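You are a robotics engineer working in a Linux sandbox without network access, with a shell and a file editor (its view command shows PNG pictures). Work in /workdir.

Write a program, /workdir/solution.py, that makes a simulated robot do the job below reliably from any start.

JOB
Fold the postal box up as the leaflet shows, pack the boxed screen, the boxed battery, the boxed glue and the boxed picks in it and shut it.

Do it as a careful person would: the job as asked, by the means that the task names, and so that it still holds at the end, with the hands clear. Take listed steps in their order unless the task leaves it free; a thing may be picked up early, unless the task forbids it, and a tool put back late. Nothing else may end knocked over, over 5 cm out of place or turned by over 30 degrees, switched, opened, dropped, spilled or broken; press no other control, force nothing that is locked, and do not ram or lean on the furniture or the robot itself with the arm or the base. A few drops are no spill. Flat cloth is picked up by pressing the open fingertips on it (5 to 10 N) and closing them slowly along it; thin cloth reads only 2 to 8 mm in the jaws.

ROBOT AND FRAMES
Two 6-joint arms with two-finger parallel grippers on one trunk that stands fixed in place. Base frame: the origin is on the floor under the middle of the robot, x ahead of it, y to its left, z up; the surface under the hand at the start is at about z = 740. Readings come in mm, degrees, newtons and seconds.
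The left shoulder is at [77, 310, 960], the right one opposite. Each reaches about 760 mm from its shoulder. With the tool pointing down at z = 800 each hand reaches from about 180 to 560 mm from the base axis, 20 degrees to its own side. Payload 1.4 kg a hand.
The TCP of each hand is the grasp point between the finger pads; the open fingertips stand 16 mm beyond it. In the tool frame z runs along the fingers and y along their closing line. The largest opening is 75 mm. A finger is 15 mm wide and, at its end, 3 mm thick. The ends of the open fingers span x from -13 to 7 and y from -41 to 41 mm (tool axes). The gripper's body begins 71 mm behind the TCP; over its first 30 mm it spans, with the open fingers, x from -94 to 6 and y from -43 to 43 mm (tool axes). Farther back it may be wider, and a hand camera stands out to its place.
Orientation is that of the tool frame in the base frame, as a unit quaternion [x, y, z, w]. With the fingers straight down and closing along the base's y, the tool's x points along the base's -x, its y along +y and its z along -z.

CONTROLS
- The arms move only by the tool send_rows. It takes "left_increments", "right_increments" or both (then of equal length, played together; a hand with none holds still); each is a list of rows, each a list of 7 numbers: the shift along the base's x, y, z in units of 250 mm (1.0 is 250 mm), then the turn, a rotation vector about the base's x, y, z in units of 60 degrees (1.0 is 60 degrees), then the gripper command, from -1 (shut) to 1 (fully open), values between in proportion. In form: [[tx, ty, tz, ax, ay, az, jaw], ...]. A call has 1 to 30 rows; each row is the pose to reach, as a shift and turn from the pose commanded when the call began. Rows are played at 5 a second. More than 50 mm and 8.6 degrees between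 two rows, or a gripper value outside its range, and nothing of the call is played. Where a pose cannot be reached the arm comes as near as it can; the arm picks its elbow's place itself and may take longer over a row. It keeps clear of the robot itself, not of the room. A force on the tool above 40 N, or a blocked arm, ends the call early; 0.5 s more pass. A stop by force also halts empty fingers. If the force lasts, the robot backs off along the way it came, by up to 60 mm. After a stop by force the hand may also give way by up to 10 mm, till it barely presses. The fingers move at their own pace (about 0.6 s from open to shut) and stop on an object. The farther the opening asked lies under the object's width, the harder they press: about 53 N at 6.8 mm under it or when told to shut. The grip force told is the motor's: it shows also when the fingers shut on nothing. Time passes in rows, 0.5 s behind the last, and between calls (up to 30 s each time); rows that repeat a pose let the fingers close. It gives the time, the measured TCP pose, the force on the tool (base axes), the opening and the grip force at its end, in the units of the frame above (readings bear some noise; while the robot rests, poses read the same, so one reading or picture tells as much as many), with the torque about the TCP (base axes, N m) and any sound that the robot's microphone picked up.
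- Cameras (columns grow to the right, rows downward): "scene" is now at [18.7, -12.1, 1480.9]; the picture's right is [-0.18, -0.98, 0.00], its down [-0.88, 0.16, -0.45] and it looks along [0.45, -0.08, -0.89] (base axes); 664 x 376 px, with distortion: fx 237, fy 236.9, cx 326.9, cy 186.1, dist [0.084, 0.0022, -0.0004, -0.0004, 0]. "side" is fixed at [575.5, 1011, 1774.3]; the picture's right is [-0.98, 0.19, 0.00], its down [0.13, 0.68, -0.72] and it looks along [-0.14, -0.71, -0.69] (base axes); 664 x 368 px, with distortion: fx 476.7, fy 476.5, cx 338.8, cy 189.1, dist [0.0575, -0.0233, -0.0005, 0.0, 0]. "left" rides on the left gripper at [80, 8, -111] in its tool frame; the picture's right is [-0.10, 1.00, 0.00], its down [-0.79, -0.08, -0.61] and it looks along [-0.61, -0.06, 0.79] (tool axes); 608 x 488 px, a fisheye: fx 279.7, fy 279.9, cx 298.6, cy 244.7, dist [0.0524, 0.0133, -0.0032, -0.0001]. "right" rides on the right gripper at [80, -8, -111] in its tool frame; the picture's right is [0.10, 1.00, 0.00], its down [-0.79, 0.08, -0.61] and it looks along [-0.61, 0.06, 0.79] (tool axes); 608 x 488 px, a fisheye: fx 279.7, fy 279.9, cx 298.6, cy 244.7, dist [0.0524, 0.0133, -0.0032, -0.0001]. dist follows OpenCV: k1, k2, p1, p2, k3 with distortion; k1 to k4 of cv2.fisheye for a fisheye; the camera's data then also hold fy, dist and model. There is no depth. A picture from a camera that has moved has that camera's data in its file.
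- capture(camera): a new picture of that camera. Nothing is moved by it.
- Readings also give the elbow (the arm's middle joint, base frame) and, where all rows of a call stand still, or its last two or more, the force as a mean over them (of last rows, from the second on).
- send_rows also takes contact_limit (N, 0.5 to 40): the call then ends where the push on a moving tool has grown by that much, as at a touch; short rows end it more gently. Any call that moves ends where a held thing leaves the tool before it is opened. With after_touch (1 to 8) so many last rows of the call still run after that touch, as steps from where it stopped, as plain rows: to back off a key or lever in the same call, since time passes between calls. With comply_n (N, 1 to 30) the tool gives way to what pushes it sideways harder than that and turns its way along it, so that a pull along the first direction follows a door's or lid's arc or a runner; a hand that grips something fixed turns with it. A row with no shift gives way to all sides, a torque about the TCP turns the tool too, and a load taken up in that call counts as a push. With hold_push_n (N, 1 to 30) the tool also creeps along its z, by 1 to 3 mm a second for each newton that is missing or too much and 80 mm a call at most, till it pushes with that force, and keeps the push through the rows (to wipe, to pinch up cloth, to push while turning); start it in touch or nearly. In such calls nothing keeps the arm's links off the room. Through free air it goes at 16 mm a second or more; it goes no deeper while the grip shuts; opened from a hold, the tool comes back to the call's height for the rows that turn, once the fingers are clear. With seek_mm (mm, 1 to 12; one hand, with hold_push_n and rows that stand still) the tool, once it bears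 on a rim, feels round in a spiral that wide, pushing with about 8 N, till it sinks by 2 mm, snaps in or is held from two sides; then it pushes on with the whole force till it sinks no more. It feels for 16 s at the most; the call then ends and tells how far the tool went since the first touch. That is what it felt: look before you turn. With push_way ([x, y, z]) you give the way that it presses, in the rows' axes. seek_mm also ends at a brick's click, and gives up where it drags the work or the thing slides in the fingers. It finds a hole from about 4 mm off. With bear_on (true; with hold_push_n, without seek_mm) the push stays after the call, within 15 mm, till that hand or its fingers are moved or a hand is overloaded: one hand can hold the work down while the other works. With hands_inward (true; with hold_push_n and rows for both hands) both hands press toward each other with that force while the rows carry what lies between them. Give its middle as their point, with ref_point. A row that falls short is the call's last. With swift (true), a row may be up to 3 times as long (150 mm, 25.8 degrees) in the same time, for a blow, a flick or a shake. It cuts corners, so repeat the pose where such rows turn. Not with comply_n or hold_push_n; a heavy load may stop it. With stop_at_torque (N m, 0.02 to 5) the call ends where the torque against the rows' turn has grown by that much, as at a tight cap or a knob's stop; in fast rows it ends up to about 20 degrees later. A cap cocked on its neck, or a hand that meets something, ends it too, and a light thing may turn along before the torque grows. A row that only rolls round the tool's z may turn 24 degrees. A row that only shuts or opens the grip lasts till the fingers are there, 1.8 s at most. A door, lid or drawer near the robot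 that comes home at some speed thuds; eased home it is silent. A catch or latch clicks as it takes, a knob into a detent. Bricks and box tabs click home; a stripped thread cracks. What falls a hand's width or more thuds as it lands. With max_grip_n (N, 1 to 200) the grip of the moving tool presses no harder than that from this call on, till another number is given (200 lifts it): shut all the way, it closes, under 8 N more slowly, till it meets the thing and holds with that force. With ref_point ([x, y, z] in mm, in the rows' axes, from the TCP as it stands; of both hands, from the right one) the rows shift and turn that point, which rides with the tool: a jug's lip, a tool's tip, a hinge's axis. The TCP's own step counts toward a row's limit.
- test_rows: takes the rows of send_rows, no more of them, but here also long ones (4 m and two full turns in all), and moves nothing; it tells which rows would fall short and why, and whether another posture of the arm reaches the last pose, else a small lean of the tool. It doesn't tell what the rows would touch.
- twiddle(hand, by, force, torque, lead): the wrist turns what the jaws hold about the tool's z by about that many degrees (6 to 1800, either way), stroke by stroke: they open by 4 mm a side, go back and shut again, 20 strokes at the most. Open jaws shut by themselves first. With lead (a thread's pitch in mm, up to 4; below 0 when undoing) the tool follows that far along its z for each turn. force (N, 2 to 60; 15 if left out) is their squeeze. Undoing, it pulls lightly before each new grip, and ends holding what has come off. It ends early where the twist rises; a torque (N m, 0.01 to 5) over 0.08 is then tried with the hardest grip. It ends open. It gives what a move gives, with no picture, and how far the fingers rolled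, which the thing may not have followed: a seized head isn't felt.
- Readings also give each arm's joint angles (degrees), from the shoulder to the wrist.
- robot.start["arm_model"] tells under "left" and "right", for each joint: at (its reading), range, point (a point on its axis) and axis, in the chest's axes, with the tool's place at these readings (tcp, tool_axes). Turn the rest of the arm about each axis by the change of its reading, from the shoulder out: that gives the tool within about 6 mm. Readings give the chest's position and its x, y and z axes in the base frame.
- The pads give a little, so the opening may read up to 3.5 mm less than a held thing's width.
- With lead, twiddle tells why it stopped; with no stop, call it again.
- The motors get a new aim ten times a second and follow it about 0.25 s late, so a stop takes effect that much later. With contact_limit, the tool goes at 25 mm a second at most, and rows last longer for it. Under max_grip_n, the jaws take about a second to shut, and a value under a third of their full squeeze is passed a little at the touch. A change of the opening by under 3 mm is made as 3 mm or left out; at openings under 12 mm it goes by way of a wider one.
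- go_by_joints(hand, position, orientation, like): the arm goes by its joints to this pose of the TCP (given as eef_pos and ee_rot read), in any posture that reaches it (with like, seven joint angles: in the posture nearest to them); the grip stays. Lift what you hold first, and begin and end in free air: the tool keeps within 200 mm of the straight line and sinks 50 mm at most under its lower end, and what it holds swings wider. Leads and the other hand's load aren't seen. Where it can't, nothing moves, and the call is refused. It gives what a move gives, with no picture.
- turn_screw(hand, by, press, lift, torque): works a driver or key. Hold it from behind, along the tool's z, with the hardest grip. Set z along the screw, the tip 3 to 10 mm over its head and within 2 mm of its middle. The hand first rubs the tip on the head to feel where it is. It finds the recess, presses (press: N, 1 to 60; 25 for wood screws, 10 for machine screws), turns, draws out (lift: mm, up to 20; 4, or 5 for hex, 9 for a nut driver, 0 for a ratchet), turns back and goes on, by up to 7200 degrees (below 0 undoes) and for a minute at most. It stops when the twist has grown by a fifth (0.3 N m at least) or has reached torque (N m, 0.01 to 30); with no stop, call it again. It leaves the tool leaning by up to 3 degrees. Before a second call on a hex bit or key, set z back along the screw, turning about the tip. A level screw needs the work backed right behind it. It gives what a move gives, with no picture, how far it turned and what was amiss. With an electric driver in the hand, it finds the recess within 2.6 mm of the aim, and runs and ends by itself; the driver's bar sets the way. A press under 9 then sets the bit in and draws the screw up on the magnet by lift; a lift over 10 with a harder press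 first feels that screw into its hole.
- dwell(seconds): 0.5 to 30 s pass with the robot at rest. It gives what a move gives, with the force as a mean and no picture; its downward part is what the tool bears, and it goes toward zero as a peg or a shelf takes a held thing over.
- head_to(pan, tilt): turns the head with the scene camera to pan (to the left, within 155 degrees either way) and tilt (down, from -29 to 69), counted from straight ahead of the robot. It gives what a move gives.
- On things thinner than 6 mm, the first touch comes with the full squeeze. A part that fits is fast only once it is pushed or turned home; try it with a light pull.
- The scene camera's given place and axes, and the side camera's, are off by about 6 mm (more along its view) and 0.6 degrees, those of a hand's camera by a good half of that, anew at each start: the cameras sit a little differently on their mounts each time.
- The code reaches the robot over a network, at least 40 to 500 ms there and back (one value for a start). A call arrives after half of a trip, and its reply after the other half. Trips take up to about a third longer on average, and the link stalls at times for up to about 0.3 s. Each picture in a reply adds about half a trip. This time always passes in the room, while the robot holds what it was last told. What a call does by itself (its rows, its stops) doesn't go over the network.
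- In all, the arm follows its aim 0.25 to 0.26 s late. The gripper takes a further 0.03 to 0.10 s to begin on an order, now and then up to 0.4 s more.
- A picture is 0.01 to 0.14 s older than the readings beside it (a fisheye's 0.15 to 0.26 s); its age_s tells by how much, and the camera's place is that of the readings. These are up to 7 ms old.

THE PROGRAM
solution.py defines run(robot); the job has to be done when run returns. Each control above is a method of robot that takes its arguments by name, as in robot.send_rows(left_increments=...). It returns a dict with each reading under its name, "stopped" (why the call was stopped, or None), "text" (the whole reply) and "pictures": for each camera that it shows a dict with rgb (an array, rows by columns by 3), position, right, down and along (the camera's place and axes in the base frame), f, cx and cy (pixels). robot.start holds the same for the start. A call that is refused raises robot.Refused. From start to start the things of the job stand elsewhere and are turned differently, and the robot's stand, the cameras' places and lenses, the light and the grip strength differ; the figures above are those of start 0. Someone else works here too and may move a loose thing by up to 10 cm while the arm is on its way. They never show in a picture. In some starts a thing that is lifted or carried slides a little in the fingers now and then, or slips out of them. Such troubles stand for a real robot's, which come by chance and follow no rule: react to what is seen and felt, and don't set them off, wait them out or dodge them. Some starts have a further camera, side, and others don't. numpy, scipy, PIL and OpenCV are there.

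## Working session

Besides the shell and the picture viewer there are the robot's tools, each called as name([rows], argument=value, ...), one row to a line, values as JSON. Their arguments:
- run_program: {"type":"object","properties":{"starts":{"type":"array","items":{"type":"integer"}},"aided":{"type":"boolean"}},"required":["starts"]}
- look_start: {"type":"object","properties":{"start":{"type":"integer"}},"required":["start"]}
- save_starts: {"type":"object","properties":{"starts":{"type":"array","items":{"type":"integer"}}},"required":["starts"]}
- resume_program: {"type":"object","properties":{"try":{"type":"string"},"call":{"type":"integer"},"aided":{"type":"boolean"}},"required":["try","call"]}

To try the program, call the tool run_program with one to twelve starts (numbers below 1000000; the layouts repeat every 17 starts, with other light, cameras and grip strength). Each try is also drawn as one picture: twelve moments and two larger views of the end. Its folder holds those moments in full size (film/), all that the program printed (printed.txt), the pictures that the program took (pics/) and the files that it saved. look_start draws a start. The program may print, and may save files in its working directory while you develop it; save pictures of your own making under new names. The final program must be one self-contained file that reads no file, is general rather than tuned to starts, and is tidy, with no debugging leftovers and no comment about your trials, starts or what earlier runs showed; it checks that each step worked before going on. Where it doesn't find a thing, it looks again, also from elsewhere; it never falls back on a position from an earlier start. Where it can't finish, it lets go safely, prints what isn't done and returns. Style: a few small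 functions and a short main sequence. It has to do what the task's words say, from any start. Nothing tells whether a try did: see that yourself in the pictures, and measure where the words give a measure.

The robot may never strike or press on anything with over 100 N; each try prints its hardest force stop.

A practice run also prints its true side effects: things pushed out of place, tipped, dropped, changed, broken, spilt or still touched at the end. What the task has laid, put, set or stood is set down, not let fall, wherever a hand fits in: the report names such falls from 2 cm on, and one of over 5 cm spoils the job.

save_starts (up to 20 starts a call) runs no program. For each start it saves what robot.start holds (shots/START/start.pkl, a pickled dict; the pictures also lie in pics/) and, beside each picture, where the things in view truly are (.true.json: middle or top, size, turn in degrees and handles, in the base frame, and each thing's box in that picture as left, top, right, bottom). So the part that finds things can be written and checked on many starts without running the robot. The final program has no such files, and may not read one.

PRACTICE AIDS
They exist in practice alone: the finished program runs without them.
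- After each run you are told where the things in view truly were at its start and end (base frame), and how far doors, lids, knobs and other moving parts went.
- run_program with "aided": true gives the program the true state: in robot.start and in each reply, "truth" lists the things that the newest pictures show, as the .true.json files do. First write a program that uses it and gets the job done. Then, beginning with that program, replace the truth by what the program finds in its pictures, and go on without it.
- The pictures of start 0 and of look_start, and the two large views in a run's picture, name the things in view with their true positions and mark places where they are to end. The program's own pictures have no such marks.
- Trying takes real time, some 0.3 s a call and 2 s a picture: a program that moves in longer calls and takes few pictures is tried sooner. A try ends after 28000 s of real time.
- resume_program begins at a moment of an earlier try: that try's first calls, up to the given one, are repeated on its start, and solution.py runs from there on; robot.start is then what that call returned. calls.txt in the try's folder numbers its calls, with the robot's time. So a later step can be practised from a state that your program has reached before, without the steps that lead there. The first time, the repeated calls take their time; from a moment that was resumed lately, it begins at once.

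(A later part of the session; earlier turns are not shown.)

run_program(starts=[43,60,61,66,67,54,55,56,57,58,59,62], aided=true)

```text
start 43: the program ran to its end; ended at 1484 s after 543 calls; force stops 0; side effects: none; picture: runs/082_start43/film.png
truly, at the start (base frame, mm): postal box middle [461.0, 23.0, 741.0], turned -1.0 degrees; boxed screen middle [655.0, 452.0, 749.0], turned -89.0 degrees; postal box inside top [461.0, 24.0, 743.0], turned -1.0 degrees; boxed battery middle [692.0, 341.0, 749.0], turned 148.0 degrees; boxed glue middle [408.0, -342.0, 750.0], turned -176.0 degrees; boxed picks middle [538.0, -264.0, 748.0], turned 23.0 degrees; postal box left front ear middle [335.0, -83.0, 741.0], turned to -0.0 degrees (shut 90.0, open 0.0); postal box left side middle [335.0, 24.0, 741.0], turned to 0.0 degrees (shut 90.0, open 0.0); postal box wall top middle [460.0, -110.0, 741.0], turned to -0.0 degrees (shut 90.0, open 0.0); postal box front wall middle [460.0, -83.0, 741.0], turned to -0.0 degrees (shut 90.0, open 0.0); postal box inner wall middle [460.0, -137.0, 741.0], turned to -0.0 degrees (shut 90.0, open 0.0); postal box left back ear middle [337.0, 129.0, 741.0], turned to 0.0 degrees (shut 90.0, open 0.0); postal box right front ear middle [586.0, -86.0, 741.0], turned to -0.0 degrees (shut 90.0, open 0.0); postal box back wall middle [462.0, 129.0, 741.0], turned to -0.0 degrees (shut 90.0, open 0.0); postal box lid flap middle [464.0, 325.0, 741.0], turned to 0.0 degrees (shut 90.0, open 0.0); postal box right side middle [587.0, 22.0, 741.0], turned to 0.0 degrees (shut 90.0, open 0.0)
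truly, at the end (base frame, mm): postal box middle [391.0, -31.0, 741.0], turned 0.0 degrees; boxed screen middle [410.0, 8.0, 752.0], turned -90.0 degrees; postal box inside top [391.0, -29.0, 743.0], turned 0.0 degrees; boxed battery middle [438.0, -57.0, 752.0], turned 90.0 degrees; boxed glue middle [322.0, -36.0, 753.0], turned 0.0 degrees; boxed picks middle [365.0, -63.0, 751.0], turned 0.0 degrees; postal box left front ear middle [319.0, -109.0, 766.0], turned to 89.6 degrees (shut 90.0, open 0.0); postal box wall top middle [391.0, -109.0, 789.0], turned to 94.3 degrees (shut 90.0, open 0.0); postal box front wall middle [391.0, -113.0, 766.0], turned to 89.4 degrees (shut 90.0, open 0.0)
truly, parts that move: postal box left front ear turns from 90 (shut) to 0 (open) degrees: -0 at the start, -78.9 to 162.7 on the way, 89.6 at the end; postal box left side turns from 90 (shut) to 0 (open) degrees: 0 at the start, 0 to 161.7 on the way, 89.9 at the end; postal box wall top turns from 90 (shut) to 0 (open) degrees: -0 at the start, -0 to 97.4 on the way, 94.3 at the end; postal box front wall turns from 90 (shut) to 0 (open) degrees: -0 at the start, -0.1 to 90.5 on the way, 89.4 at the end; postal box inner wall turns from 90 (shut) to 0 (open) degrees: -0 at the start, -0.1 to 109.9 on the way, 85 at the end; postal box left back ear turns from 90 (shut) to 0 (open) degrees: 0 at the start, -78.9 to 162.4 on the way, 89.4 at the end; postal box right front ear turns from 90 (shut) to 0 (open) degrees: -0 at the start, -78.9 to 160.6 on the way, 89.6 at the end; postal box back wall turns from 90 (shut) to 0 (open) degrees: -0 at the start, -0.3 to 90.5 on the way, 87.5 at the end

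start 60: the program ran to its end; ended at 1394 s after 517 calls; force stops 0; side effects: none; picture: runs/082_start60/film.png
truly, at the start (base frame, mm): postal box middle [461.0, 23.0, 741.0], turned -1.0 degrees; boxed screen middle [655.0, 452.0, 749.0], turned -89.0 degrees; postal box inside top [461.0, 24.0, 743.0], turned -1.0 degrees; boxed battery middle [692.0, 341.0, 749.0], turned 148.0 degrees; boxed glue middle [408.0, -342.0, 750.0], turned -176.0 degrees; boxed picks middle [537.0, -264.0, 748.0], turned 23.0 degrees; postal box left front ear middle [335.0, -84.0, 741.0], turned to -0.0 degrees (shut 90.0, open 0.0); postal box left side middle [335.0, 24.0, 741.0], turned to 0.0 degrees (shut 90.0, open 0.0); postal box wall top middle [460.0, -111.0, 741.0], turned to -0.0 degrees (shut 90.0, open 0.0); postal box inner wall middle [460.0, -137.0, 741.0], turned to -0.0 degrees (shut 90.0, open 0.0); postal box front wall middle [460.0, -83.0, 741.0], turned to -0.0 degrees (shut 90.0, open 0.0); postal box left back ear middle [337.0, 129.0, 741.0], turned to 0.0 degrees (shut 90.0, open 0.0); postal box lid flap middle [464.0, 325.0, 741.0], turned to 0.0 degrees (shut 90.0, open 0.0); postal box left lid wing middle [348.0, 233.0, 741.0], turned to 0.0 degrees (shut 90.0, open 0.0); postal box right front ear middle [586.0, -86.0, 741.0], turned to -0.0 degrees (shut 90.0, open 0.0); postal box back wall middle [462.0, 128.0, 741.0], turned to -0.0 degrees (shut 90.0, open 0.0)
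truly, at the end (base frame, mm): postal box middle [393.0, -34.0, 741.0], turned 1.0 degrees; boxed screen middle [407.0, 4.0, 752.0], turned -89.0 degrees; postal box inside top [393.0, -33.0, 743.0], turned 1.0 degrees; boxed battery middle [439.0, -62.0, 752.0], turned 91.0 degrees; boxed glue middle [326.0, -38.0, 753.0], turned 0.0 degrees; boxed picks middle [369.0, -65.0, 751.0], turned 0.0 degrees; postal box left front ear middle [322.0, -114.0, 766.0], turned to 89.6 degrees (shut 90.0, open 0.0); postal box wall top middle [394.0, -113.0, 789.0], turned to 94.0 degrees (shut 90.0, open 0.0); postal box front wall middle [394.0, -116.0, 766.0], turned to 89.4 degrees (shut 90.0, open 0.0)
truly, parts that move: postal box left front ear turns from 90 (shut) to 0 (open) degrees: -0 at the start, -78.9 to 162.7 on the way, 89.6 at the end; postal box left side turns from 90 (shut) to 0 (open) degrees: 0 at the start, 0 to 161.7 on the way, 90 at the end; postal box wall top turns from 90 (shut) to 0 (open) degrees: -0 at the start, -0 to 97.6 on the way, 94 at the end; postal box inner wall turns from 90 (shut) to 0 (open) degrees: -0 at the start, -0.1 to 109.6 on the way, 85.2 at the end; postal box front wall turns from 90 (shut) to 0 (open) degrees: -0 at the start, -0.1 to 90.6 on the way, 89.4 at the end; postal box left back ear turns from 90 (shut) to 0 (open) degrees: 0 at the start, -78.9 to 162.3 on the way, 89.4 at the end; postal box lid flap turns from 90 (shut) to 0 (open) degrees: 0 at the start, 0 to 113.4 on the way, 84.7 at the end; postal box left lid wing turns from 90 (shut) to 0 (open) degrees: 0 at the start, 0 to 166.7 on the way, 87.8 at the end

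start 61: the program ran to its end; ended at 1521 s after 530 calls; force stops 0; side effects: none; picture: runs/082_start61/film.png
truly, at the start (base frame, mm): postal box middle [482.0, 70.0, 741.0], turned 164.0 degrees; boxed screen middle [529.0, 331.0, 749.0], turned 86.0 degrees; postal box inside top [481.0, 69.0, 743.0], turned 164.0 degrees; boxed battery middle [707.0, 414.0, 749.0], turned 81.0 degrees; boxed glue middle [364.0, -331.0, 750.0], turned -26.0 degrees; boxed picks middle [590.0, -307.0, 748.0], turned -106.0 degrees; postal box right lid wing middle [314.0, -100.0, 741.0], turned to 0.0 degrees (shut 90.0, open 0.0); postal box right back ear middle [333.0, 3.0, 741.0], turned to 0.0 degrees (shut 90.0, open 0.0); postal box lid middle [426.0, -128.0, 741.0], turned to 0.0 degrees (shut 90.0, open 0.0); postal box back wall middle [453.0, -32.0, 741.0], turned to -0.0 degrees (shut 90.0, open 0.0); postal box lid flap middle [401.0, -221.0, 741.0], turned to 0.0 degrees (shut 90.0, open 0.0); postal box right side middle [361.0, 104.0, 741.0], turned to 0.0 degrees (shut 90.0, open 0.0); postal box left lid wing middle [537.0, -162.0, 741.0], turned to 0.0 degrees (shut 90.0, open 0.0); postal box right front ear middle [390.0, 208.0, 741.0], turned to -0.0 degrees (shut 90.0, open 0.0); postal box left back ear middle [574.0, -65.0, 741.0], turned to 0.0 degrees (shut 90.0, open 0.0); postal box front wall middle [510.0, 172.0, 741.0], turned to -0.0 degrees (shut 90.0, open 0.0)
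truly, at the end (base frame, mm): postal box middle [396.0, 29.0, 741.0], turned -180.0 degrees; boxed screen middle [413.0, -8.0, 752.0], turned 90.0 degrees; postal box inside top [396.0, 27.0, 743.0], turned -180.0 degrees; boxed battery middle [442.0, 57.0, 752.0], turned 90.0 degrees; boxed glue middle [327.0, 29.0, 753.0], turned 0.0 degrees; boxed picks middle [370.0, 55.0, 751.0], turned 0.0 degrees; postal box right front ear middle [323.0, 107.0, 766.0], turned to 89.6 degrees (shut 90.0, open 0.0); postal box wall top middle [395.0, 107.0, 789.0], turned to 94.1 degrees (shut 90.0, open 0.0); postal box front wall middle [395.0, 111.0, 766.0], turned to 89.4 degrees (shut 90.0, open 0.0)
truly, parts that move: postal box right lid wing turns from 90 (shut) to 0 (open) degrees: 0 at the start, 0 to 170.1 on the way, 89.6 at the end; postal box right back ear turns from 90 (shut) to 0 (open) degrees: 0 at the start, -78.9 to 161.8 on the way, 89.4 at the end; postal box lid turns from 90 (shut) to 0 (open) degrees: 0 at the start, -0.8 to 94.9 on the way, 94.9 at the end; postal box back wall turns from 90 (shut) to 0 (open) degrees: -0 at the start, -0.4 to 90.5 on the way, 87.5 at the end; postal box lid flap turns from 90 (shut) to 0 (open) degrees: 0 at the start, 0 to 114.1 on the way, 84.7 at the end; postal box right side turns from 90 (shut) to 0 (open) degrees: 0 at the start, 0 to 161.8 on the way, 90 at the end; postal box left lid wing turns from 90 (shut) to 0 (open) degrees: 0 at the start, 0 to 168.7 on the way, 89.5 at the end; postal box right front ear turns from 90 (shut) to 0 (open) degrees: -0 at the start, -78.9 to 162.6 on the way, 89.6 at the end

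start 66: the program ran to its end; ended at 1504 s after 553 calls; force stops 0; side effects: none; picture: runs/082_start66/film.png
truly, at the start (base frame, mm): postal box middle [455.0, -5.0, 741.0], turned 16.0 degrees; boxed screen middle [448.0, 527.0, 749.0], turned 141.0 degrees; postal box inside top [454.0, -4.0, 743.0], turned 16.0 degrees; boxed battery middle [600.0, 364.0, 749.0], turned 153.0 degrees; boxed glue middle [408.0, -443.0, 750.0], turned 59.0 degrees; boxed picks middle [564.0, -243.0, 748.0], turned 77.0 degrees; postal box lid middle [399.0, 193.0, 741.0], turned to -0.0 degrees (shut 90.0, open 0.0); postal box left lid wing middle [287.0, 165.0, 741.0], turned to 0.0 degrees (shut 90.0, open 0.0); postal box lid flap middle [373.0, 286.0, 741.0], turned to 0.0 degrees (shut 90.0, open 0.0); postal box back wall middle [426.0, 97.0, 741.0], turned to -0.0 degrees (shut 90.0, open 0.0); postal box left back ear middle [306.0, 62.0, 741.0], turned to 0.0 degrees (shut 90.0, open 0.0); postal box right lid wing middle [510.0, 228.0, 741.0], turned to 0.0 degrees (shut 90.0, open 0.0); postal box right back ear middle [547.0, 130.0, 741.0], turned to 0.0 degrees (shut 90.0, open 0.0); postal box left side middle [334.0, -39.0, 741.0], turned to 0.0 degrees (shut 90.0, open 0.0); postal box right side middle [576.0, 29.0, 741.0], turned to 0.0 degrees (shut 90.0, open 0.0); postal box front wall middle [483.0, -107.0, 741.0], turned to -0.0 degrees (shut 90.0, open 0.0)
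truly, at the end (base frame, mm): postal box middle [393.0, -32.0, 741.0], turned 0.0 degrees; boxed screen middle [410.0, 4.0, 752.0], turned 89.0 degrees; postal box inside top [393.0, -31.0, 743.0], turned 0.0 degrees; boxed battery middle [438.0, -60.0, 752.0], turned 90.0 degrees; boxed glue middle [323.0, -37.0, 753.0], turned 180.0 degrees; boxed picks middle [367.0, -64.0, 751.0], turned 180.0 degrees; postal box left front ear middle [320.0, -110.0, 766.0], turned to 89.6 degrees (shut 90.0, open 0.0); postal box wall top middle [392.0, -111.0, 789.0], turned to 94.0 degrees (shut 90.0, open 0.0); postal box front wall middle [392.0, -114.0, 766.0], turned to 89.4 degrees (shut 90.0, open 0.0)
truly, parts that move: postal box lid turns from 90 (shut) to 0 (open) degrees: -0 at the start, -1 to 94.9 on the way, 94.9 at the end; postal box left lid wing turns from 90 (shut) to 0 (open) degrees: 0 at the start, 0 to 169.8 on the way, 87.9 at the end; postal box lid flap turns from 90 (shut) to 0 (open) degrees: 0 at the start, 0 to 113.8 on the way, 84.6 at the end; postal box back wall turns from 90 (shut) to 0 (open) degrees: -0 at the start, -0.4 to 90.5 on the way, 87.5 at the end; postal box left back ear turns from 90 (shut) to 0 (open) degrees: 0 at the start, -78.9 to 162.7 on the way, 89.4 at the end; postal box right lid wing turns from 90 (shut) to 0 (open) degrees: 0 at the start, 0 to 165.5 on the way, 87.8 at the end; postal box right back ear turns from 90 (shut) to 0 (open) degrees: 0 at the start, -78.9 to 158.7 on the way, 90 at the end; postal box left side turns from 90 (shut) to 0 (open) degrees: 0 at the start, -0.1 to 161.7 on the way, 89.9 at the end

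start 67: the program ran to its end; ended at 1625 s after 562 calls; force stops 0; side effects: none; picture: runs/082_start67/film.png
truly, at the start (base frame, mm): postal box middle [445.0, -3.0, 741.0], turned -20.0 degrees; boxed screen middle [515.0, 376.0, 749.0], turned 102.0 degrees; postal box inside top [446.0, -2.0, 743.0], turned -20.0 degrees; boxed battery middle [722.0, 469.0, 749.0], turned -60.0 degrees; boxed glue middle [470.0, -289.0, 750.0], turned 41.0 degrees; boxed picks middle [595.0, -280.0, 748.0], turned 111.0 degrees; postal box left back ear middle [363.0, 138.0, 741.0], turned to 0.0 degrees (shut 90.0, open 0.0); postal box left front ear middle [291.0, -62.0, 741.0], turned to -0.0 degrees (shut 90.0, open 0.0); postal box front wall middle [410.0, -103.0, 741.0], turned to -0.0 degrees (shut 90.0, open 0.0); postal box wall top middle [400.0, -128.0, 741.0], turned to -0.0 degrees (shut 90.0, open 0.0); postal box left lid wing middle [408.0, 233.0, 741.0], turned to 0.0 degrees (shut 90.0, open 0.0); postal box inner wall middle [391.0, -154.0, 741.0], turned to -0.0 degrees (shut 90.0, open 0.0); postal box left side middle [327.0, 39.0, 741.0], turned to 0.0 degrees (shut 90.0, open 0.0); postal box back wall middle [481.0, 96.0, 741.0], turned to -0.0 degrees (shut 90.0, open 0.0); postal box lid middle [515.0, 191.0, 741.0], turned to 0.0 degrees (shut 90.0, open 0.0); postal box right front ear middle [527.0, -147.0, 741.0], turned to -0.0 degrees (shut 90.0, open 0.0)
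truly, at the end (base frame, mm): postal box middle [382.0, -38.0, 741.0], turned -1.0 degrees; boxed screen middle [398.0, -2.0, 752.0], turned 89.0 degrees; postal box inside top [382.0, -36.0, 743.0], turned -1.0 degrees; boxed battery middle [428.0, -65.0, 752.0], turned -90.0 degrees; boxed glue middle [312.0, -41.0, 753.0], turned 179.0 degrees; boxed picks middle [356.0, -68.0, 751.0], turned 179.0 degrees; postal box wall top middle [381.0, -116.0, 789.0], turned to 94.0 degrees (shut 90.0, open 0.0); postal box left front ear middle [309.0, -115.0, 766.0], turned to 89.6 degrees (shut 90.0, open 0.0); postal box front wall middle [381.0, -120.0, 766.0], turned to 89.4 degrees (shut 90.0, open 0.0); postal box inner wall middle [381.0, -112.0, 765.0], turned to 85.2 degrees (shut 90.0, open 0.0)
truly, parts that move: postal box left back ear turns from 90 (shut) to 0 (open) degrees: 0 at the start, -78.9 to 162.3 on the way, 89.4 at the end; postal box left front ear turns from 90 (shut) to 0 (open) degrees: -0 at the start, -78.9 to 162.7 on the way, 89.6 at the end; postal box front wall turns from 90 (shut) to 0 (open) degrees: -0 at the start, -0.1 to 90.5 on the way, 89.4 at the end; postal box wall top turns from 90 (shut) to 0 (open) degrees: -0 at the start, -0.1 to 97.4 on the way, 94 at the end; postal box left lid wing turns from 90 (shut) to 0 (open) degrees: 0 at the start, 0 to 169.9 on the way, 89.4 at the end; postal box inner wall turns from 90 (shut) to 0 (open) degrees: -0 at the start, -0.2 to 110.4 on the way, 85.2 at the end; postal box left side turns from 90 (shut) to 0 (open) degrees: 0 at the start, 0 to 161.8 on the way, 89.9 at the end; postal box back wall turns from 90 (shut) to 0 (open) degrees: -0 at the start, -0.1 to 90.5 on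 the way, 87.5 at the end

start 54: the program ran to its end; ended at 1257 s after 459 calls; force stops 0; side effects: none; picture: runs/082_start54/film.png
truly, at the start (base frame, mm): postal box middle [392.0, 3.0, 741.0], turned -178.0 degrees; boxed screen middle [368.0, 476.0, 749.0], turned -108.0 degrees; postal box inside top [392.0, 1.0, 743.0], turned -178.0 degrees; boxed battery middle [463.0, 255.0, 749.0], turned -101.0 degrees; boxed glue middle [468.0, -470.0, 750.0], turned 94.0 degrees; boxed picks middle [319.0, -384.0, 748.0], turned 47.0 degrees; postal box right lid wing middle [283.0, -210.0, 741.0], turned to 0.0 degrees (shut 90.0, open 0.0); postal box lid middle [399.0, -203.0, 741.0], turned to 0.0 degrees (shut 90.0, open 0.0); postal box back wall middle [395.0, -103.0, 741.0], turned to -0.0 degrees (shut 90.0, open 0.0); postal box right back ear middle [270.0, -106.0, 741.0], turned to 0.0 degrees (shut 90.0, open 0.0); postal box lid flap middle [402.0, -299.0, 741.0], turned to 0.0 degrees (shut 90.0, open 0.0); postal box left lid wing middle [514.0, -202.0, 741.0], turned to 0.0 degrees (shut 90.0, open 0.0); postal box left back ear middle [521.0, -98.0, 741.0], turned to 0.0 degrees (shut 90.0, open 0.0); postal box right side middle [266.0, -1.0, 741.0], turned to 0.0 degrees (shut 90.0, open 0.0); postal box left side middle [517.0, 7.0, 741.0], turned to 0.0 degrees (shut 90.0, open 0.0); postal box front wall middle [388.0, 109.0, 741.0], turned to -0.0 degrees (shut 90.0, open 0.0)
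truly, at the end (base frame, mm): postal box middle [399.0, 28.0, 741.0], turned 180.0 degrees; boxed screen middle [415.0, -8.0, 752.0], turned -91.0 degrees; postal box inside top [399.0, 26.0, 743.0], turned 180.0 degrees; boxed battery middle [445.0, 57.0, 752.0], turned -91.0 degrees; boxed glue middle [330.0, 31.0, 753.0], turned 180.0 degrees; boxed picks middle [373.0, 58.0, 751.0], turned 180.0 degrees; postal box right front ear middle [327.0, 107.0, 766.0], turned to 89.6 degrees (shut 90.0, open 0.0); postal box wall top middle [399.0, 107.0, 789.0], turned to 93.9 degrees (shut 90.0, open 0.0)
truly, parts that move: postal box right lid wing turns from 90 (shut) to 0 (open) degrees: 0 at the start, 0 to 167.5 on the way, 88.1 at the end; postal box lid turns from 90 (shut) to 0 (open) degrees: 0 at the start, -0.9 to 95 on the way, 94.9 at the end; postal box back wall turns from 90 (shut) to 0 (open) degrees: -0 at the start, -0.5 to 90.5 on the way, 87.5 at the end; postal box right back ear turns from 90 (shut) to 0 (open) degrees: 0 at the start, -78.9 to 161.7 on the way, 89.4 at the end; postal box lid flap turns from 90 (shut) to 0 (open) degrees: 0 at the start, 0 to 114.1 on the way, 84.7 at the end; postal box left lid wing turns from 90 (shut) to 0 (open) degrees: 0 at the start, 0 to 166 on the way, 87.8 at the end; postal box left back ear turns from 90 (shut) to 0 (open) degrees: 0 at the start, -78.9 to 158.9 on the way, 89.4 at the end; postal box right side turns from 90 (shut) to 0 (open) degrees: 0 at the start, 0 to 161.6 on the way, 89.9 at the end

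start 55: the program ran to its end; ended at 1307 s after 460 calls; force stops 0; side effects: none; picture: runs/082_start55/film.png
truly, at the start (base frame, mm): postal box middle [442.0, 70.0, 741.0], turned 1.0 degrees; boxed screen middle [383.0, 589.0, 749.0], turned -129.0 degrees; postal box inside top [442.0, 72.0, 743.0], turned 1.0 degrees; boxed battery middle [559.0, 423.0, 749.0], turned 71.0 degrees; boxed glue middle [348.0, -207.0, 750.0], turned 172.0 degrees; boxed picks middle [528.0, -240.0, 748.0], turned -135.0 degrees; postal box left front ear middle [319.0, -40.0, 741.0], turned to -0.0 degrees (shut 90.0, open 0.0); postal box left side middle [317.0, 67.0, 741.0], turned to 0.0 degrees (shut 90.0, open 0.0); postal box left back ear middle [314.0, 172.0, 741.0], turned to 0.0 degrees (shut 90.0, open 0.0); postal box front wall middle [445.0, -36.0, 741.0], turned to -0.0 degrees (shut 90.0, open 0.0); postal box wall top middle [445.0, -63.0, 741.0], turned to -0.0 degrees (shut 90.0, open 0.0); postal box inner wall middle [446.0, -90.0, 741.0], turned to 0.0 degrees (shut 90.0, open 0.0); postal box left lid wing middle [322.0, 277.0, 741.0], turned to 0.0 degrees (shut 90.0, open 0.0); postal box back wall middle [440.0, 176.0, 741.0], turned to -0.0 degrees (shut 90.0, open 0.0); postal box lid middle [438.0, 276.0, 741.0], turned to 0.0 degrees (shut 90.0, open 0.0); postal box lid flap middle [435.0, 372.0, 741.0], turned to 0.0 degrees (shut 90.0, open 0.0)
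truly, at the end (base frame, mm): postal box middle [391.0, -20.0, 741.0], turned -2.0 degrees; boxed screen middle [409.0, 16.0, 752.0], turned 88.0 degrees; postal box inside top [391.0, -18.0, 743.0], turned -2.0 degrees; boxed battery middle [436.0, -49.0, 752.0], turned 88.0 degrees; boxed glue middle [322.0, -24.0, 753.0], turned 179.0 degrees; boxed picks middle [365.0, -53.0, 751.0], turned -2.0 degrees; postal box left front ear middle [317.0, -96.0, 765.0], turned to 89.6 degrees (shut 90.0, open 0.0)
truly, parts that move: postal box left front ear turns from 90 (shut) to 0 (open) degrees: -0 at the start, -78.9 to 161.8 on the way, 89.6 at the end; postal box left side turns from 90 (shut) to 0 (open) degrees: 0 at the start, 0 to 161.8 on the way, 90.2 at the end; postal box left back ear turns from 90 (shut) to 0 (open) degrees: 0 at the start, -78.9 to 162.4 on the way, 89.4 at the end; postal box front wall turns from 90 (shut) to 0 (open) degrees: -0 at the start, -0.2 to 90.5 on the way, 89.4 at the end; postal box wall top turns from 90 (shut) to 0 (open) degrees: -0 at the start, -0 to 97.8 on the way, 94.1 at the end; postal box inner wall turns from 90 (shut) to 0 (open) degrees: 0 at the start, -0.1 to 109.8 on the way, 85.3 at the end; postal box left lid wing turns from 90 (shut) to 0 (open) degrees: 0 at the start, 0 to 171.4 on the way, 89.3 at the end; postal box back wall turns from 90 (shut) to 0 (open) degrees: -0 at the start, -0.2 to 90.5 on the way, 87.5 at the end

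start 56: the program ran to its end; ended at 1605 s after 546 calls; force stops 0; side effects: none; picture: runs/082_start56/film.png
truly, at the start (base frame, mm): postal box middle [404.0, 89.0, 741.0], turned 147.0 degrees; boxed screen middle [415.0, 417.0, 749.0], turned -104.0 degrees; postal box inside top [403.0, 87.0, 743.0], turned 147.0 degrees; boxed battery middle [586.0, 399.0, 749.0], turned -174.0 degrees; boxed glue middle [600.0, -415.0, 750.0], turned 67.0 degrees; boxed picks middle [363.0, -335.0, 748.0], turned -120.0 degrees; postal box right front ear middle [356.0, 247.0, 741.0], turned to -0.0 degrees (shut 90.0, open 0.0); postal box right side middle [298.0, 156.0, 741.0], turned to 0.0 degrees (shut 90.0, open 0.0); postal box front wall middle [461.0, 178.0, 741.0], turned to -0.0 degrees (shut 90.0, open 0.0); postal box wall top middle [476.0, 201.0, 741.0], turned to -0.0 degrees (shut 90.0, open 0.0); postal box inner wall middle [490.0, 223.0, 741.0], turned to -0.0 degrees (shut 90.0, open 0.0); postal box right back ear middle [241.0, 68.0, 741.0], turned to 0.0 degrees (shut 90.0, open 0.0); postal box lid middle [293.0, -85.0, 741.0], turned to -0.0 degrees (shut 90.0, open 0.0); postal box lid flap middle [241.0, -166.0, 741.0], turned to 0.0 degrees (shut 90.0, open 0.0); postal box right lid wing middle [194.0, -25.0, 741.0], turned to 0.0 degrees (shut 90.0, open 0.0); postal box back wall middle [347.0, 0.0, 741.0], turned to -0.0 degrees (shut 90.0, open 0.0)
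truly, at the end (base frame, mm): postal box middle [387.0, 40.0, 741.0], turned -180.0 degrees; boxed screen middle [405.0, 4.0, 752.0], turned -90.0 degrees; postal box inside top [387.0, 38.0, 743.0], turned -180.0 degrees; boxed battery middle [435.0, 69.0, 752.0], turned -90.0 degrees; boxed glue middle [317.0, 39.0, 753.0], turned -180.0 degrees; boxed picks middle [361.0, 67.0, 751.0], turned 0.0 degrees; postal box right front ear middle [314.0, 118.0, 766.0], turned to 89.6 degrees (shut 90.0, open 0.0); postal box wall top middle [386.0, 118.0, 789.0], turned to 93.8 degrees (shut 90.0, open 0.0); postal box front wall middle [386.0, 122.0, 766.0], turned to 89.4 degrees (shut 90.0, open 0.0)
truly, parts that move: postal box right front ear turns from 90 (shut) to 0 (open) degrees: -0 at the start, -78.9 to 162 on the way, 89.6 at the end; postal box right side turns from 90 (shut) to 0 (open) degrees: 0 at the start, 0 to 161.9 on the way, 90 at the end; postal box front wall turns from 90 (shut) to 0 (open) degrees: -0 at the start, -0.1 to 90.6 on the way, 89.4 at the end; postal box wall top turns from 90 (shut) to 0 (open) degrees: -0 at the start, -0 to 97.3 on the way, 93.8 at the end; postal box inner wall turns from 90 (shut) to 0 (open) degrees: -0 at the start, -0.1 to 110.5 on the way, 85.3 at the end; postal box right back ear turns from 90 (shut) to 0 (open) degrees: 0 at the start, -78.9 to 161.6 on the way, 89.4 at the end; postal box lid turns from 90 (shut) to 0 (open) degrees: -0 at the start, -0.8 to 94.9 on the way, 94.9 at the end; postal box lid flap turns from 90 (shut) to 0 (open) degrees: 0 at the start, 0 to 114.5 on the way, 84.7 at the end

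start 57: the program ran to its end; ended at 1327 s after 447 calls; force stops 0; side effects: none; picture: runs/082_start57/film.png
truly, at the start (base frame, mm): postal box middle [397.0, -106.0, 741.0], turned 23.0 degrees; boxed screen middle [341.0, 384.0, 749.0], turned -171.0 degrees; postal box inside top [396.0, -105.0, 743.0], turned 23.0 degrees; boxed battery middle [573.0, 420.0, 749.0], turned 26.0 degrees; boxed glue middle [325.0, -366.0, 750.0], turned 112.0 degrees; boxed picks middle [583.0, -312.0, 748.0], turned -54.0 degrees; postal box right lid wing middle [419.0, 132.0, 741.0], turned to 0.0 degrees (shut 90.0, open 0.0); postal box lid flap middle [276.0, 171.0, 741.0], turned to 0.0 degrees (shut 90.0, open 0.0); postal box lid middle [314.0, 83.0, 741.0], turned to -0.0 degrees (shut 90.0, open 0.0); postal box left side middle [281.0, -156.0, 741.0], turned to 0.0 degrees (shut 90.0, open 0.0); postal box left back ear middle [240.0, -60.0, 741.0], turned to 0.0 degrees (shut 90.0, open 0.0); postal box back wall middle [355.0, -9.0, 741.0], turned to -0.0 degrees (shut 90.0, open 0.0); postal box left front ear middle [324.0, -255.0, 741.0], turned to -0.0 degrees (shut 90.0, open 0.0); postal box right back ear middle [470.0, 40.0, 741.0], turned to 0.0 degrees (shut 90.0, open 0.0); postal box front wall middle [439.0, -203.0, 741.0], turned to -0.0 degrees (shut 90.0, open 0.0); postal box left lid wing middle [207.0, 40.0, 741.0], turned to 0.0 degrees (shut 90.0, open 0.0)
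truly, at the end (base frame, mm): postal box middle [398.0, -36.0, 741.0], turned 1.0 degrees; boxed screen middle [413.0, 1.0, 752.0], turned 90.0 degrees; postal box inside top [398.0, -34.0, 743.0], turned 1.0 degrees; boxed battery middle [441.0, -63.0, 752.0], turned 91.0 degrees; boxed glue middle [327.0, -39.0, 753.0], turned -180.0 degrees; boxed picks middle [371.0, -66.0, 751.0], turned 1.0 degrees; postal box left front ear middle [327.0, -115.0, 766.0], turned to 89.6 degrees (shut 90.0, open 0.0); postal box wall top middle [399.0, -114.0, 789.0], turned to 94.0 degrees (shut 90.0, open 0.0); postal box front wall middle [399.0, -118.0, 766.0], turned to 89.4 degrees (shut 90.0, open 0.0)
truly, parts that move: postal box right lid wing turns from 90 (shut) to 0 (open) degrees: 0 at the start, 0 to 163.6 on the way, 88 at the end; postal box lid flap turns from 90 (shut) to 0 (open) degrees: 0 at the start, 0 to 113.5 on the way, 84.6 at the end; postal box lid turns from 90 (shut) to 0 (open) degrees: -0 at the start, -0.9 to 95 on the way, 95 at the end; postal box left side turns from 90 (shut) to 0 (open) degrees: 0 at the start, 0 to 161.8 on the way, 90 at the end; postal box left back ear turns from 90 (shut) to 0 (open) degrees: 0 at the start, -78.9 to 162.2 on the way, 89.4 at the end; postal box back wall turns from 90 (shut) to 0 (open) degrees: -0 at the start, -0.1 to 90.5 on the way, 87.5 at the end; postal box left front ear turns from 90 (shut) to 0 (open) degrees: -0 at the start, -78.9 to 162.5 on the way, 89.6 at the end; postal box right back ear turns from 90 (shut) to 0 (open) degrees: 0 at the start, -78.6 to 159.6 on the way, 90 at the end

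start 58: the program ran to its end; ended at 1308 s after 470 calls; force stops 0; side effects: none; picture: runs/082_start58/film.png
truly, at the start (base frame, mm): postal box middle [439.0, 46.0, 741.0], turned -12.0 degrees; boxed screen middle [311.0, 444.0, 749.0], turned 41.0 degrees; postal box inside top [440.0, 48.0, 743.0], turned -12.0 degrees; boxed battery middle [504.0, 445.0, 749.0], turned 22.0 degrees; boxed glue middle [333.0, -360.0, 750.0], turned -1.0 degrees; boxed picks middle [406.0, -428.0, 748.0], turned -60.0 degrees; postal box left front ear middle [294.0, -34.0, 741.0], turned to -0.0 degrees (shut 90.0, open 0.0); postal box left back ear middle [338.0, 175.0, 741.0], turned to 0.0 degrees (shut 90.0, open 0.0); postal box left side middle [316.0, 72.0, 741.0], turned to 0.0 degrees (shut 90.0, open 0.0); postal box inner wall middle [407.0, -111.0, 741.0], turned to 0.0 degrees (shut 90.0, open 0.0); postal box wall top middle [412.0, -84.0, 741.0], turned to -0.0 degrees (shut 90.0, open 0.0); postal box front wall middle [418.0, -58.0, 741.0], turned to -0.0 degrees (shut 90.0, open 0.0); postal box left lid wing middle [369.0, 274.0, 741.0], turned to 0.0 degrees (shut 90.0, open 0.0); postal box back wall middle [461.0, 149.0, 741.0], turned to -0.0 degrees (shut 90.0, open 0.0); postal box lid middle [481.0, 248.0, 741.0], turned to 0.0 degrees (shut 90.0, open 0.0); postal box right front ear middle [540.0, -85.0, 741.0], turned to -0.0 degrees (shut 90.0, open 0.0)
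truly, at the end (base frame, mm): postal box middle [386.0, -46.0, 741.0], turned -3.0 degrees; boxed screen middle [404.0, -10.0, 752.0], turned 87.0 degrees; postal box inside top [386.0, -44.0, 743.0], turned -3.0 degrees; boxed battery middle [431.0, -76.0, 752.0], turned 87.0 degrees; boxed glue middle [316.0, -48.0, 753.0], turned 177.0 degrees; boxed picks middle [360.0, -77.0, 751.0], turned -3.0 degrees; postal box wall top middle [383.0, -125.0, 789.0], turned to 94.1 degrees (shut 90.0, open 0.0); postal box left front ear middle [311.0, -121.0, 765.0], turned to 89.6 degrees (shut 90.0, open 0.0); postal box front wall middle [383.0, -128.0, 766.0], turned to 89.4 degrees (shut 90.0, open 0.0); postal box inner wall middle [383.0, -121.0, 765.0], turned to 85.1 degrees (shut 90.0, open 0.0); postal box lid flap middle [383.0, -116.0, 763.0], turned to 84.6 degrees (shut 90.0, open 0.0)
truly, parts that move: postal box left front ear turns from 90 (shut) to 0 (open) degrees: -0 at the start, -78.9 to 161.7 on the way, 89.6 at the end; postal box left back ear turns from 90 (shut) to 0 (open) degrees: 0 at the start, -78.9 to 162.1 on the way, 89.4 at the end; postal box left side turns from 90 (shut) to 0 (open) degrees: 0 at the start, 0 to 161.8 on the way, 90.1 at the end; postal box inner wall turns from 90 (shut) to 0 (open) degrees: 0 at the start, -0.1 to 110.6 on the way, 85.1 at the end; postal box wall top turns from 90 (shut) to 0 (open) degrees: -0 at the start, -0 to 97.5 on the way, 94.1 at the end; postal box front wall turns from 90 (shut) to 0 (open) degrees: -0 at the start, -0.1 to 90.5 on the way, 89.4 at the end; postal box left lid wing turns from 90 (shut) to 0 (open) degrees: 0 at the start, 0 to 169.5 on the way, 89.2 at the end; postal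 box back wall turns from 90 (shut) to 0 (open) degrees: -0 at the start, -0.4 to 90.5 on the way, 87.5 at the end

start 59: the program ran to its end; ended at 1318 s after 468 calls; force stops 0; side effects: none; picture: runs/082_start59/film.png
truly, at the start (base frame, mm): postal box middle [386.0, 2.0, 741.0], turned -158.0 degrees; boxed screen middle [303.0, 285.0, 749.0], turned 141.0 degrees; postal box inside top [387.0, 1.0, 743.0], turned -158.0 degrees; boxed battery middle [633.0, 222.0, 749.0], turned 81.0 degrees; boxed glue middle [445.0, -384.0, 750.0], turned 85.0 degrees; boxed picks middle [565.0, -393.0, 748.0], turned -169.0 degrees; postal box right back ear middle [309.0, -142.0, 741.0], turned to 0.0 degrees (shut 90.0, open 0.0); postal box wall top middle [336.0, 126.0, 741.0], turned to -0.0 degrees (shut 90.0, open 0.0); postal box front wall middle [346.0, 100.0, 741.0], turned to -0.0 degrees (shut 90.0, open 0.0); postal box inner wall middle [326.0, 150.0, 741.0], turned to 0.0 degrees (shut 90.0, open 0.0); postal box right side middle [270.0, -45.0, 741.0], turned to 0.0 degrees (shut 90.0, open 0.0); postal box right front ear middle [229.0, 55.0, 741.0], turned to -0.0 degrees (shut 90.0, open 0.0); postal box right lid wing middle [358.0, -235.0, 741.0], turned to 0.0 degrees (shut 90.0, open 0.0); postal box back wall middle [426.0, -96.0, 741.0], turned to -0.0 degrees (shut 90.0, open 0.0); postal box left front ear middle [462.0, 149.0, 741.0], turned to -0.0 degrees (shut 90.0, open 0.0); postal box lid middle [464.0, -189.0, 741.0], turned to 0.0 degrees (shut 90.0, open 0.0)
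truly, at the end (base frame, mm): postal box middle [400.0, 37.0, 741.0], turned -179.0 degrees; boxed screen middle [418.0, 1.0, 752.0], turned 91.0 degrees; postal box inside top [400.0, 35.0, 743.0], turned -179.0 degrees; boxed battery middle [445.0, 68.0, 752.0], turned 90.0 degrees; boxed glue middle [330.0, 37.0, 753.0], turned -179.0 degrees; boxed picks middle [374.0, 63.0, 751.0], turned -179.0 degrees; postal box right front ear middle [327.0, 114.0, 766.0], turned to 89.6 degrees (shut 90.0, open 0.0); postal box wall top middle [399.0, 115.0, 789.0], turned to 94.2 degrees (shut 90.0, open 0.0); postal box front wall middle [399.0, 118.0, 766.0], turned to 89.4 degrees (shut 90.0, open 0.0)
truly, parts that move: postal box right back ear turns from 90 (shut) to 0 (open) degrees: 0 at the start, -78.9 to 162.4 on the way, 89.4 at the end; postal box wall top turns from 90 (shut) to 0 (open) degrees: -0 at the start, -0.1 to 97.6 on the way, 94.2 at the end; postal box front wall turns from 90 (shut) to 0 (open) degrees: -0 at the start, -0.2 to 90.5 on the way, 89.4 at the end; postal box inner wall turns from 90 (shut) to 0 (open) degrees: 0 at the start, -0.1 to 110.3 on the way, 84.9 at the end; postal box right side turns from 90 (shut) to 0 (open) degrees: 0 at the start, 0 to 161.7 on the way, 90 at the end; postal box right front ear turns from 90 (shut) to 0 (open) degrees: -0 at the start, -78.9 to 162.5 on the way, 89.6 at the end; postal box right lid wing turns from 90 (shut) to 0 (open) degrees: 0 at the start, 0 to 170 on the way, 89.9 at the end; postal box back wall turns from 90 (shut) to 0 (open) degrees: -0 at the start, -0.5 to 90.5 on the way, 87.5 at the end

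start 62: the program ran to its end; ended at 1264 s after 482 calls; force stops 0; side effects: none; picture: runs/082_start62/film.png
truly, at the start (base frame, mm): postal box middle [404.0, -71.0, 741.0], turned -24.0 degrees; boxed screen middle [380.0, 339.0, 749.0], turned -115.0 degrees; postal box inside top [404.0, -69.0, 743.0], turned -24.0 degrees; boxed battery middle [609.0, 298.0, 749.0], turned -52.0 degrees; boxed glue middle [354.0, -412.0, 750.0], turned 57.0 degrees; boxed picks middle [437.0, -308.0, 748.0], turned -134.0 degrees; postal box inner wall middle [338.0, -217.0, 741.0], turned to -0.0 degrees (shut 90.0, open 0.0); postal box wall top middle [349.0, -193.0, 741.0], turned to -0.0 degrees (shut 90.0, open 0.0); postal box left back ear middle [332.0, 76.0, 741.0], turned to 0.0 degrees (shut 90.0, open 0.0); postal box front wall middle [361.0, -168.0, 741.0], turned to -0.0 degrees (shut 90.0, open 0.0); postal box left lid wing middle [384.0, 167.0, 741.0], turned to 0.0 degrees (shut 90.0, open 0.0); postal box left front ear middle [245.0, -118.0, 741.0], turned to -0.0 degrees (shut 90.0, open 0.0); postal box right front ear middle [475.0, -220.0, 741.0], turned to -0.0 degrees (shut 90.0, open 0.0); postal box left side middle [289.0, -20.0, 741.0], turned to 0.0 degrees (shut 90.0, open 0.0); postal box back wall middle [447.0, 26.0, 741.0], turned to -0.0 degrees (shut 90.0, open 0.0); postal box lid middle [488.0, 117.0, 741.0], turned to 0.0 degrees (shut 90.0, open 0.0)
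truly, at the end (base frame, mm): postal box middle [398.0, -29.0, 741.0], turned 0.0 degrees; boxed screen middle [413.0, 7.0, 752.0], turned -90.0 degrees; postal box inside top [398.0, -27.0, 743.0], turned 0.0 degrees; boxed battery middle [441.0, -58.0, 752.0], turned -90.0 degrees; boxed glue middle [327.0, -34.0, 753.0], turned 180.0 degrees; boxed picks middle [370.0, -59.0, 751.0], turned 0.0 degrees; postal box left front ear middle [326.0, -108.0, 766.0], turned to 89.6 degrees (shut 90.0, open 0.0); postal box wall top middle [398.0, -108.0, 789.0], turned to 94.1 degrees (shut 90.0, open 0.0)
truly, parts that move: postal box inner wall turns from 90 (shut) to 0 (open) degrees: -0 at the start, -0.1 to 110 on the way, 85.1 at the end; postal box wall top turns from 90 (shut) to 0 (open) degrees: -0 at the start, -0 to 97.6 on the way, 94.1 at the end; postal box left back ear turns from 90 (shut) to 0 (open) degrees: 0 at the start, -78.9 to 161.8 on the way, 89.4 at the end; postal box front wall turns from 90 (shut) to 0 (open) degrees: -0 at the start, -0.1 to 90.5 on the way, 89.4 at the end; postal box left lid wing turns from 90 (shut) to 0 (open) degrees: 0 at the start, 0 to 168.5 on the way, 88.5 at the end; postal box left front ear turns from 90 (shut) to 0 (open) degrees: -0 at the start, -78.9 to 162.2 on the way, 89.6 at the end; postal box right front ear turns from 90 (shut) to 0 (open) degrees: -0 at the start, -78.9 to 161.2 on the way, 89.6 at the end; postal box left side turns from 90 (shut) to 0 (open) degrees: 0 at the start, 0 to 161.7 on the way, 90 at the end
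```

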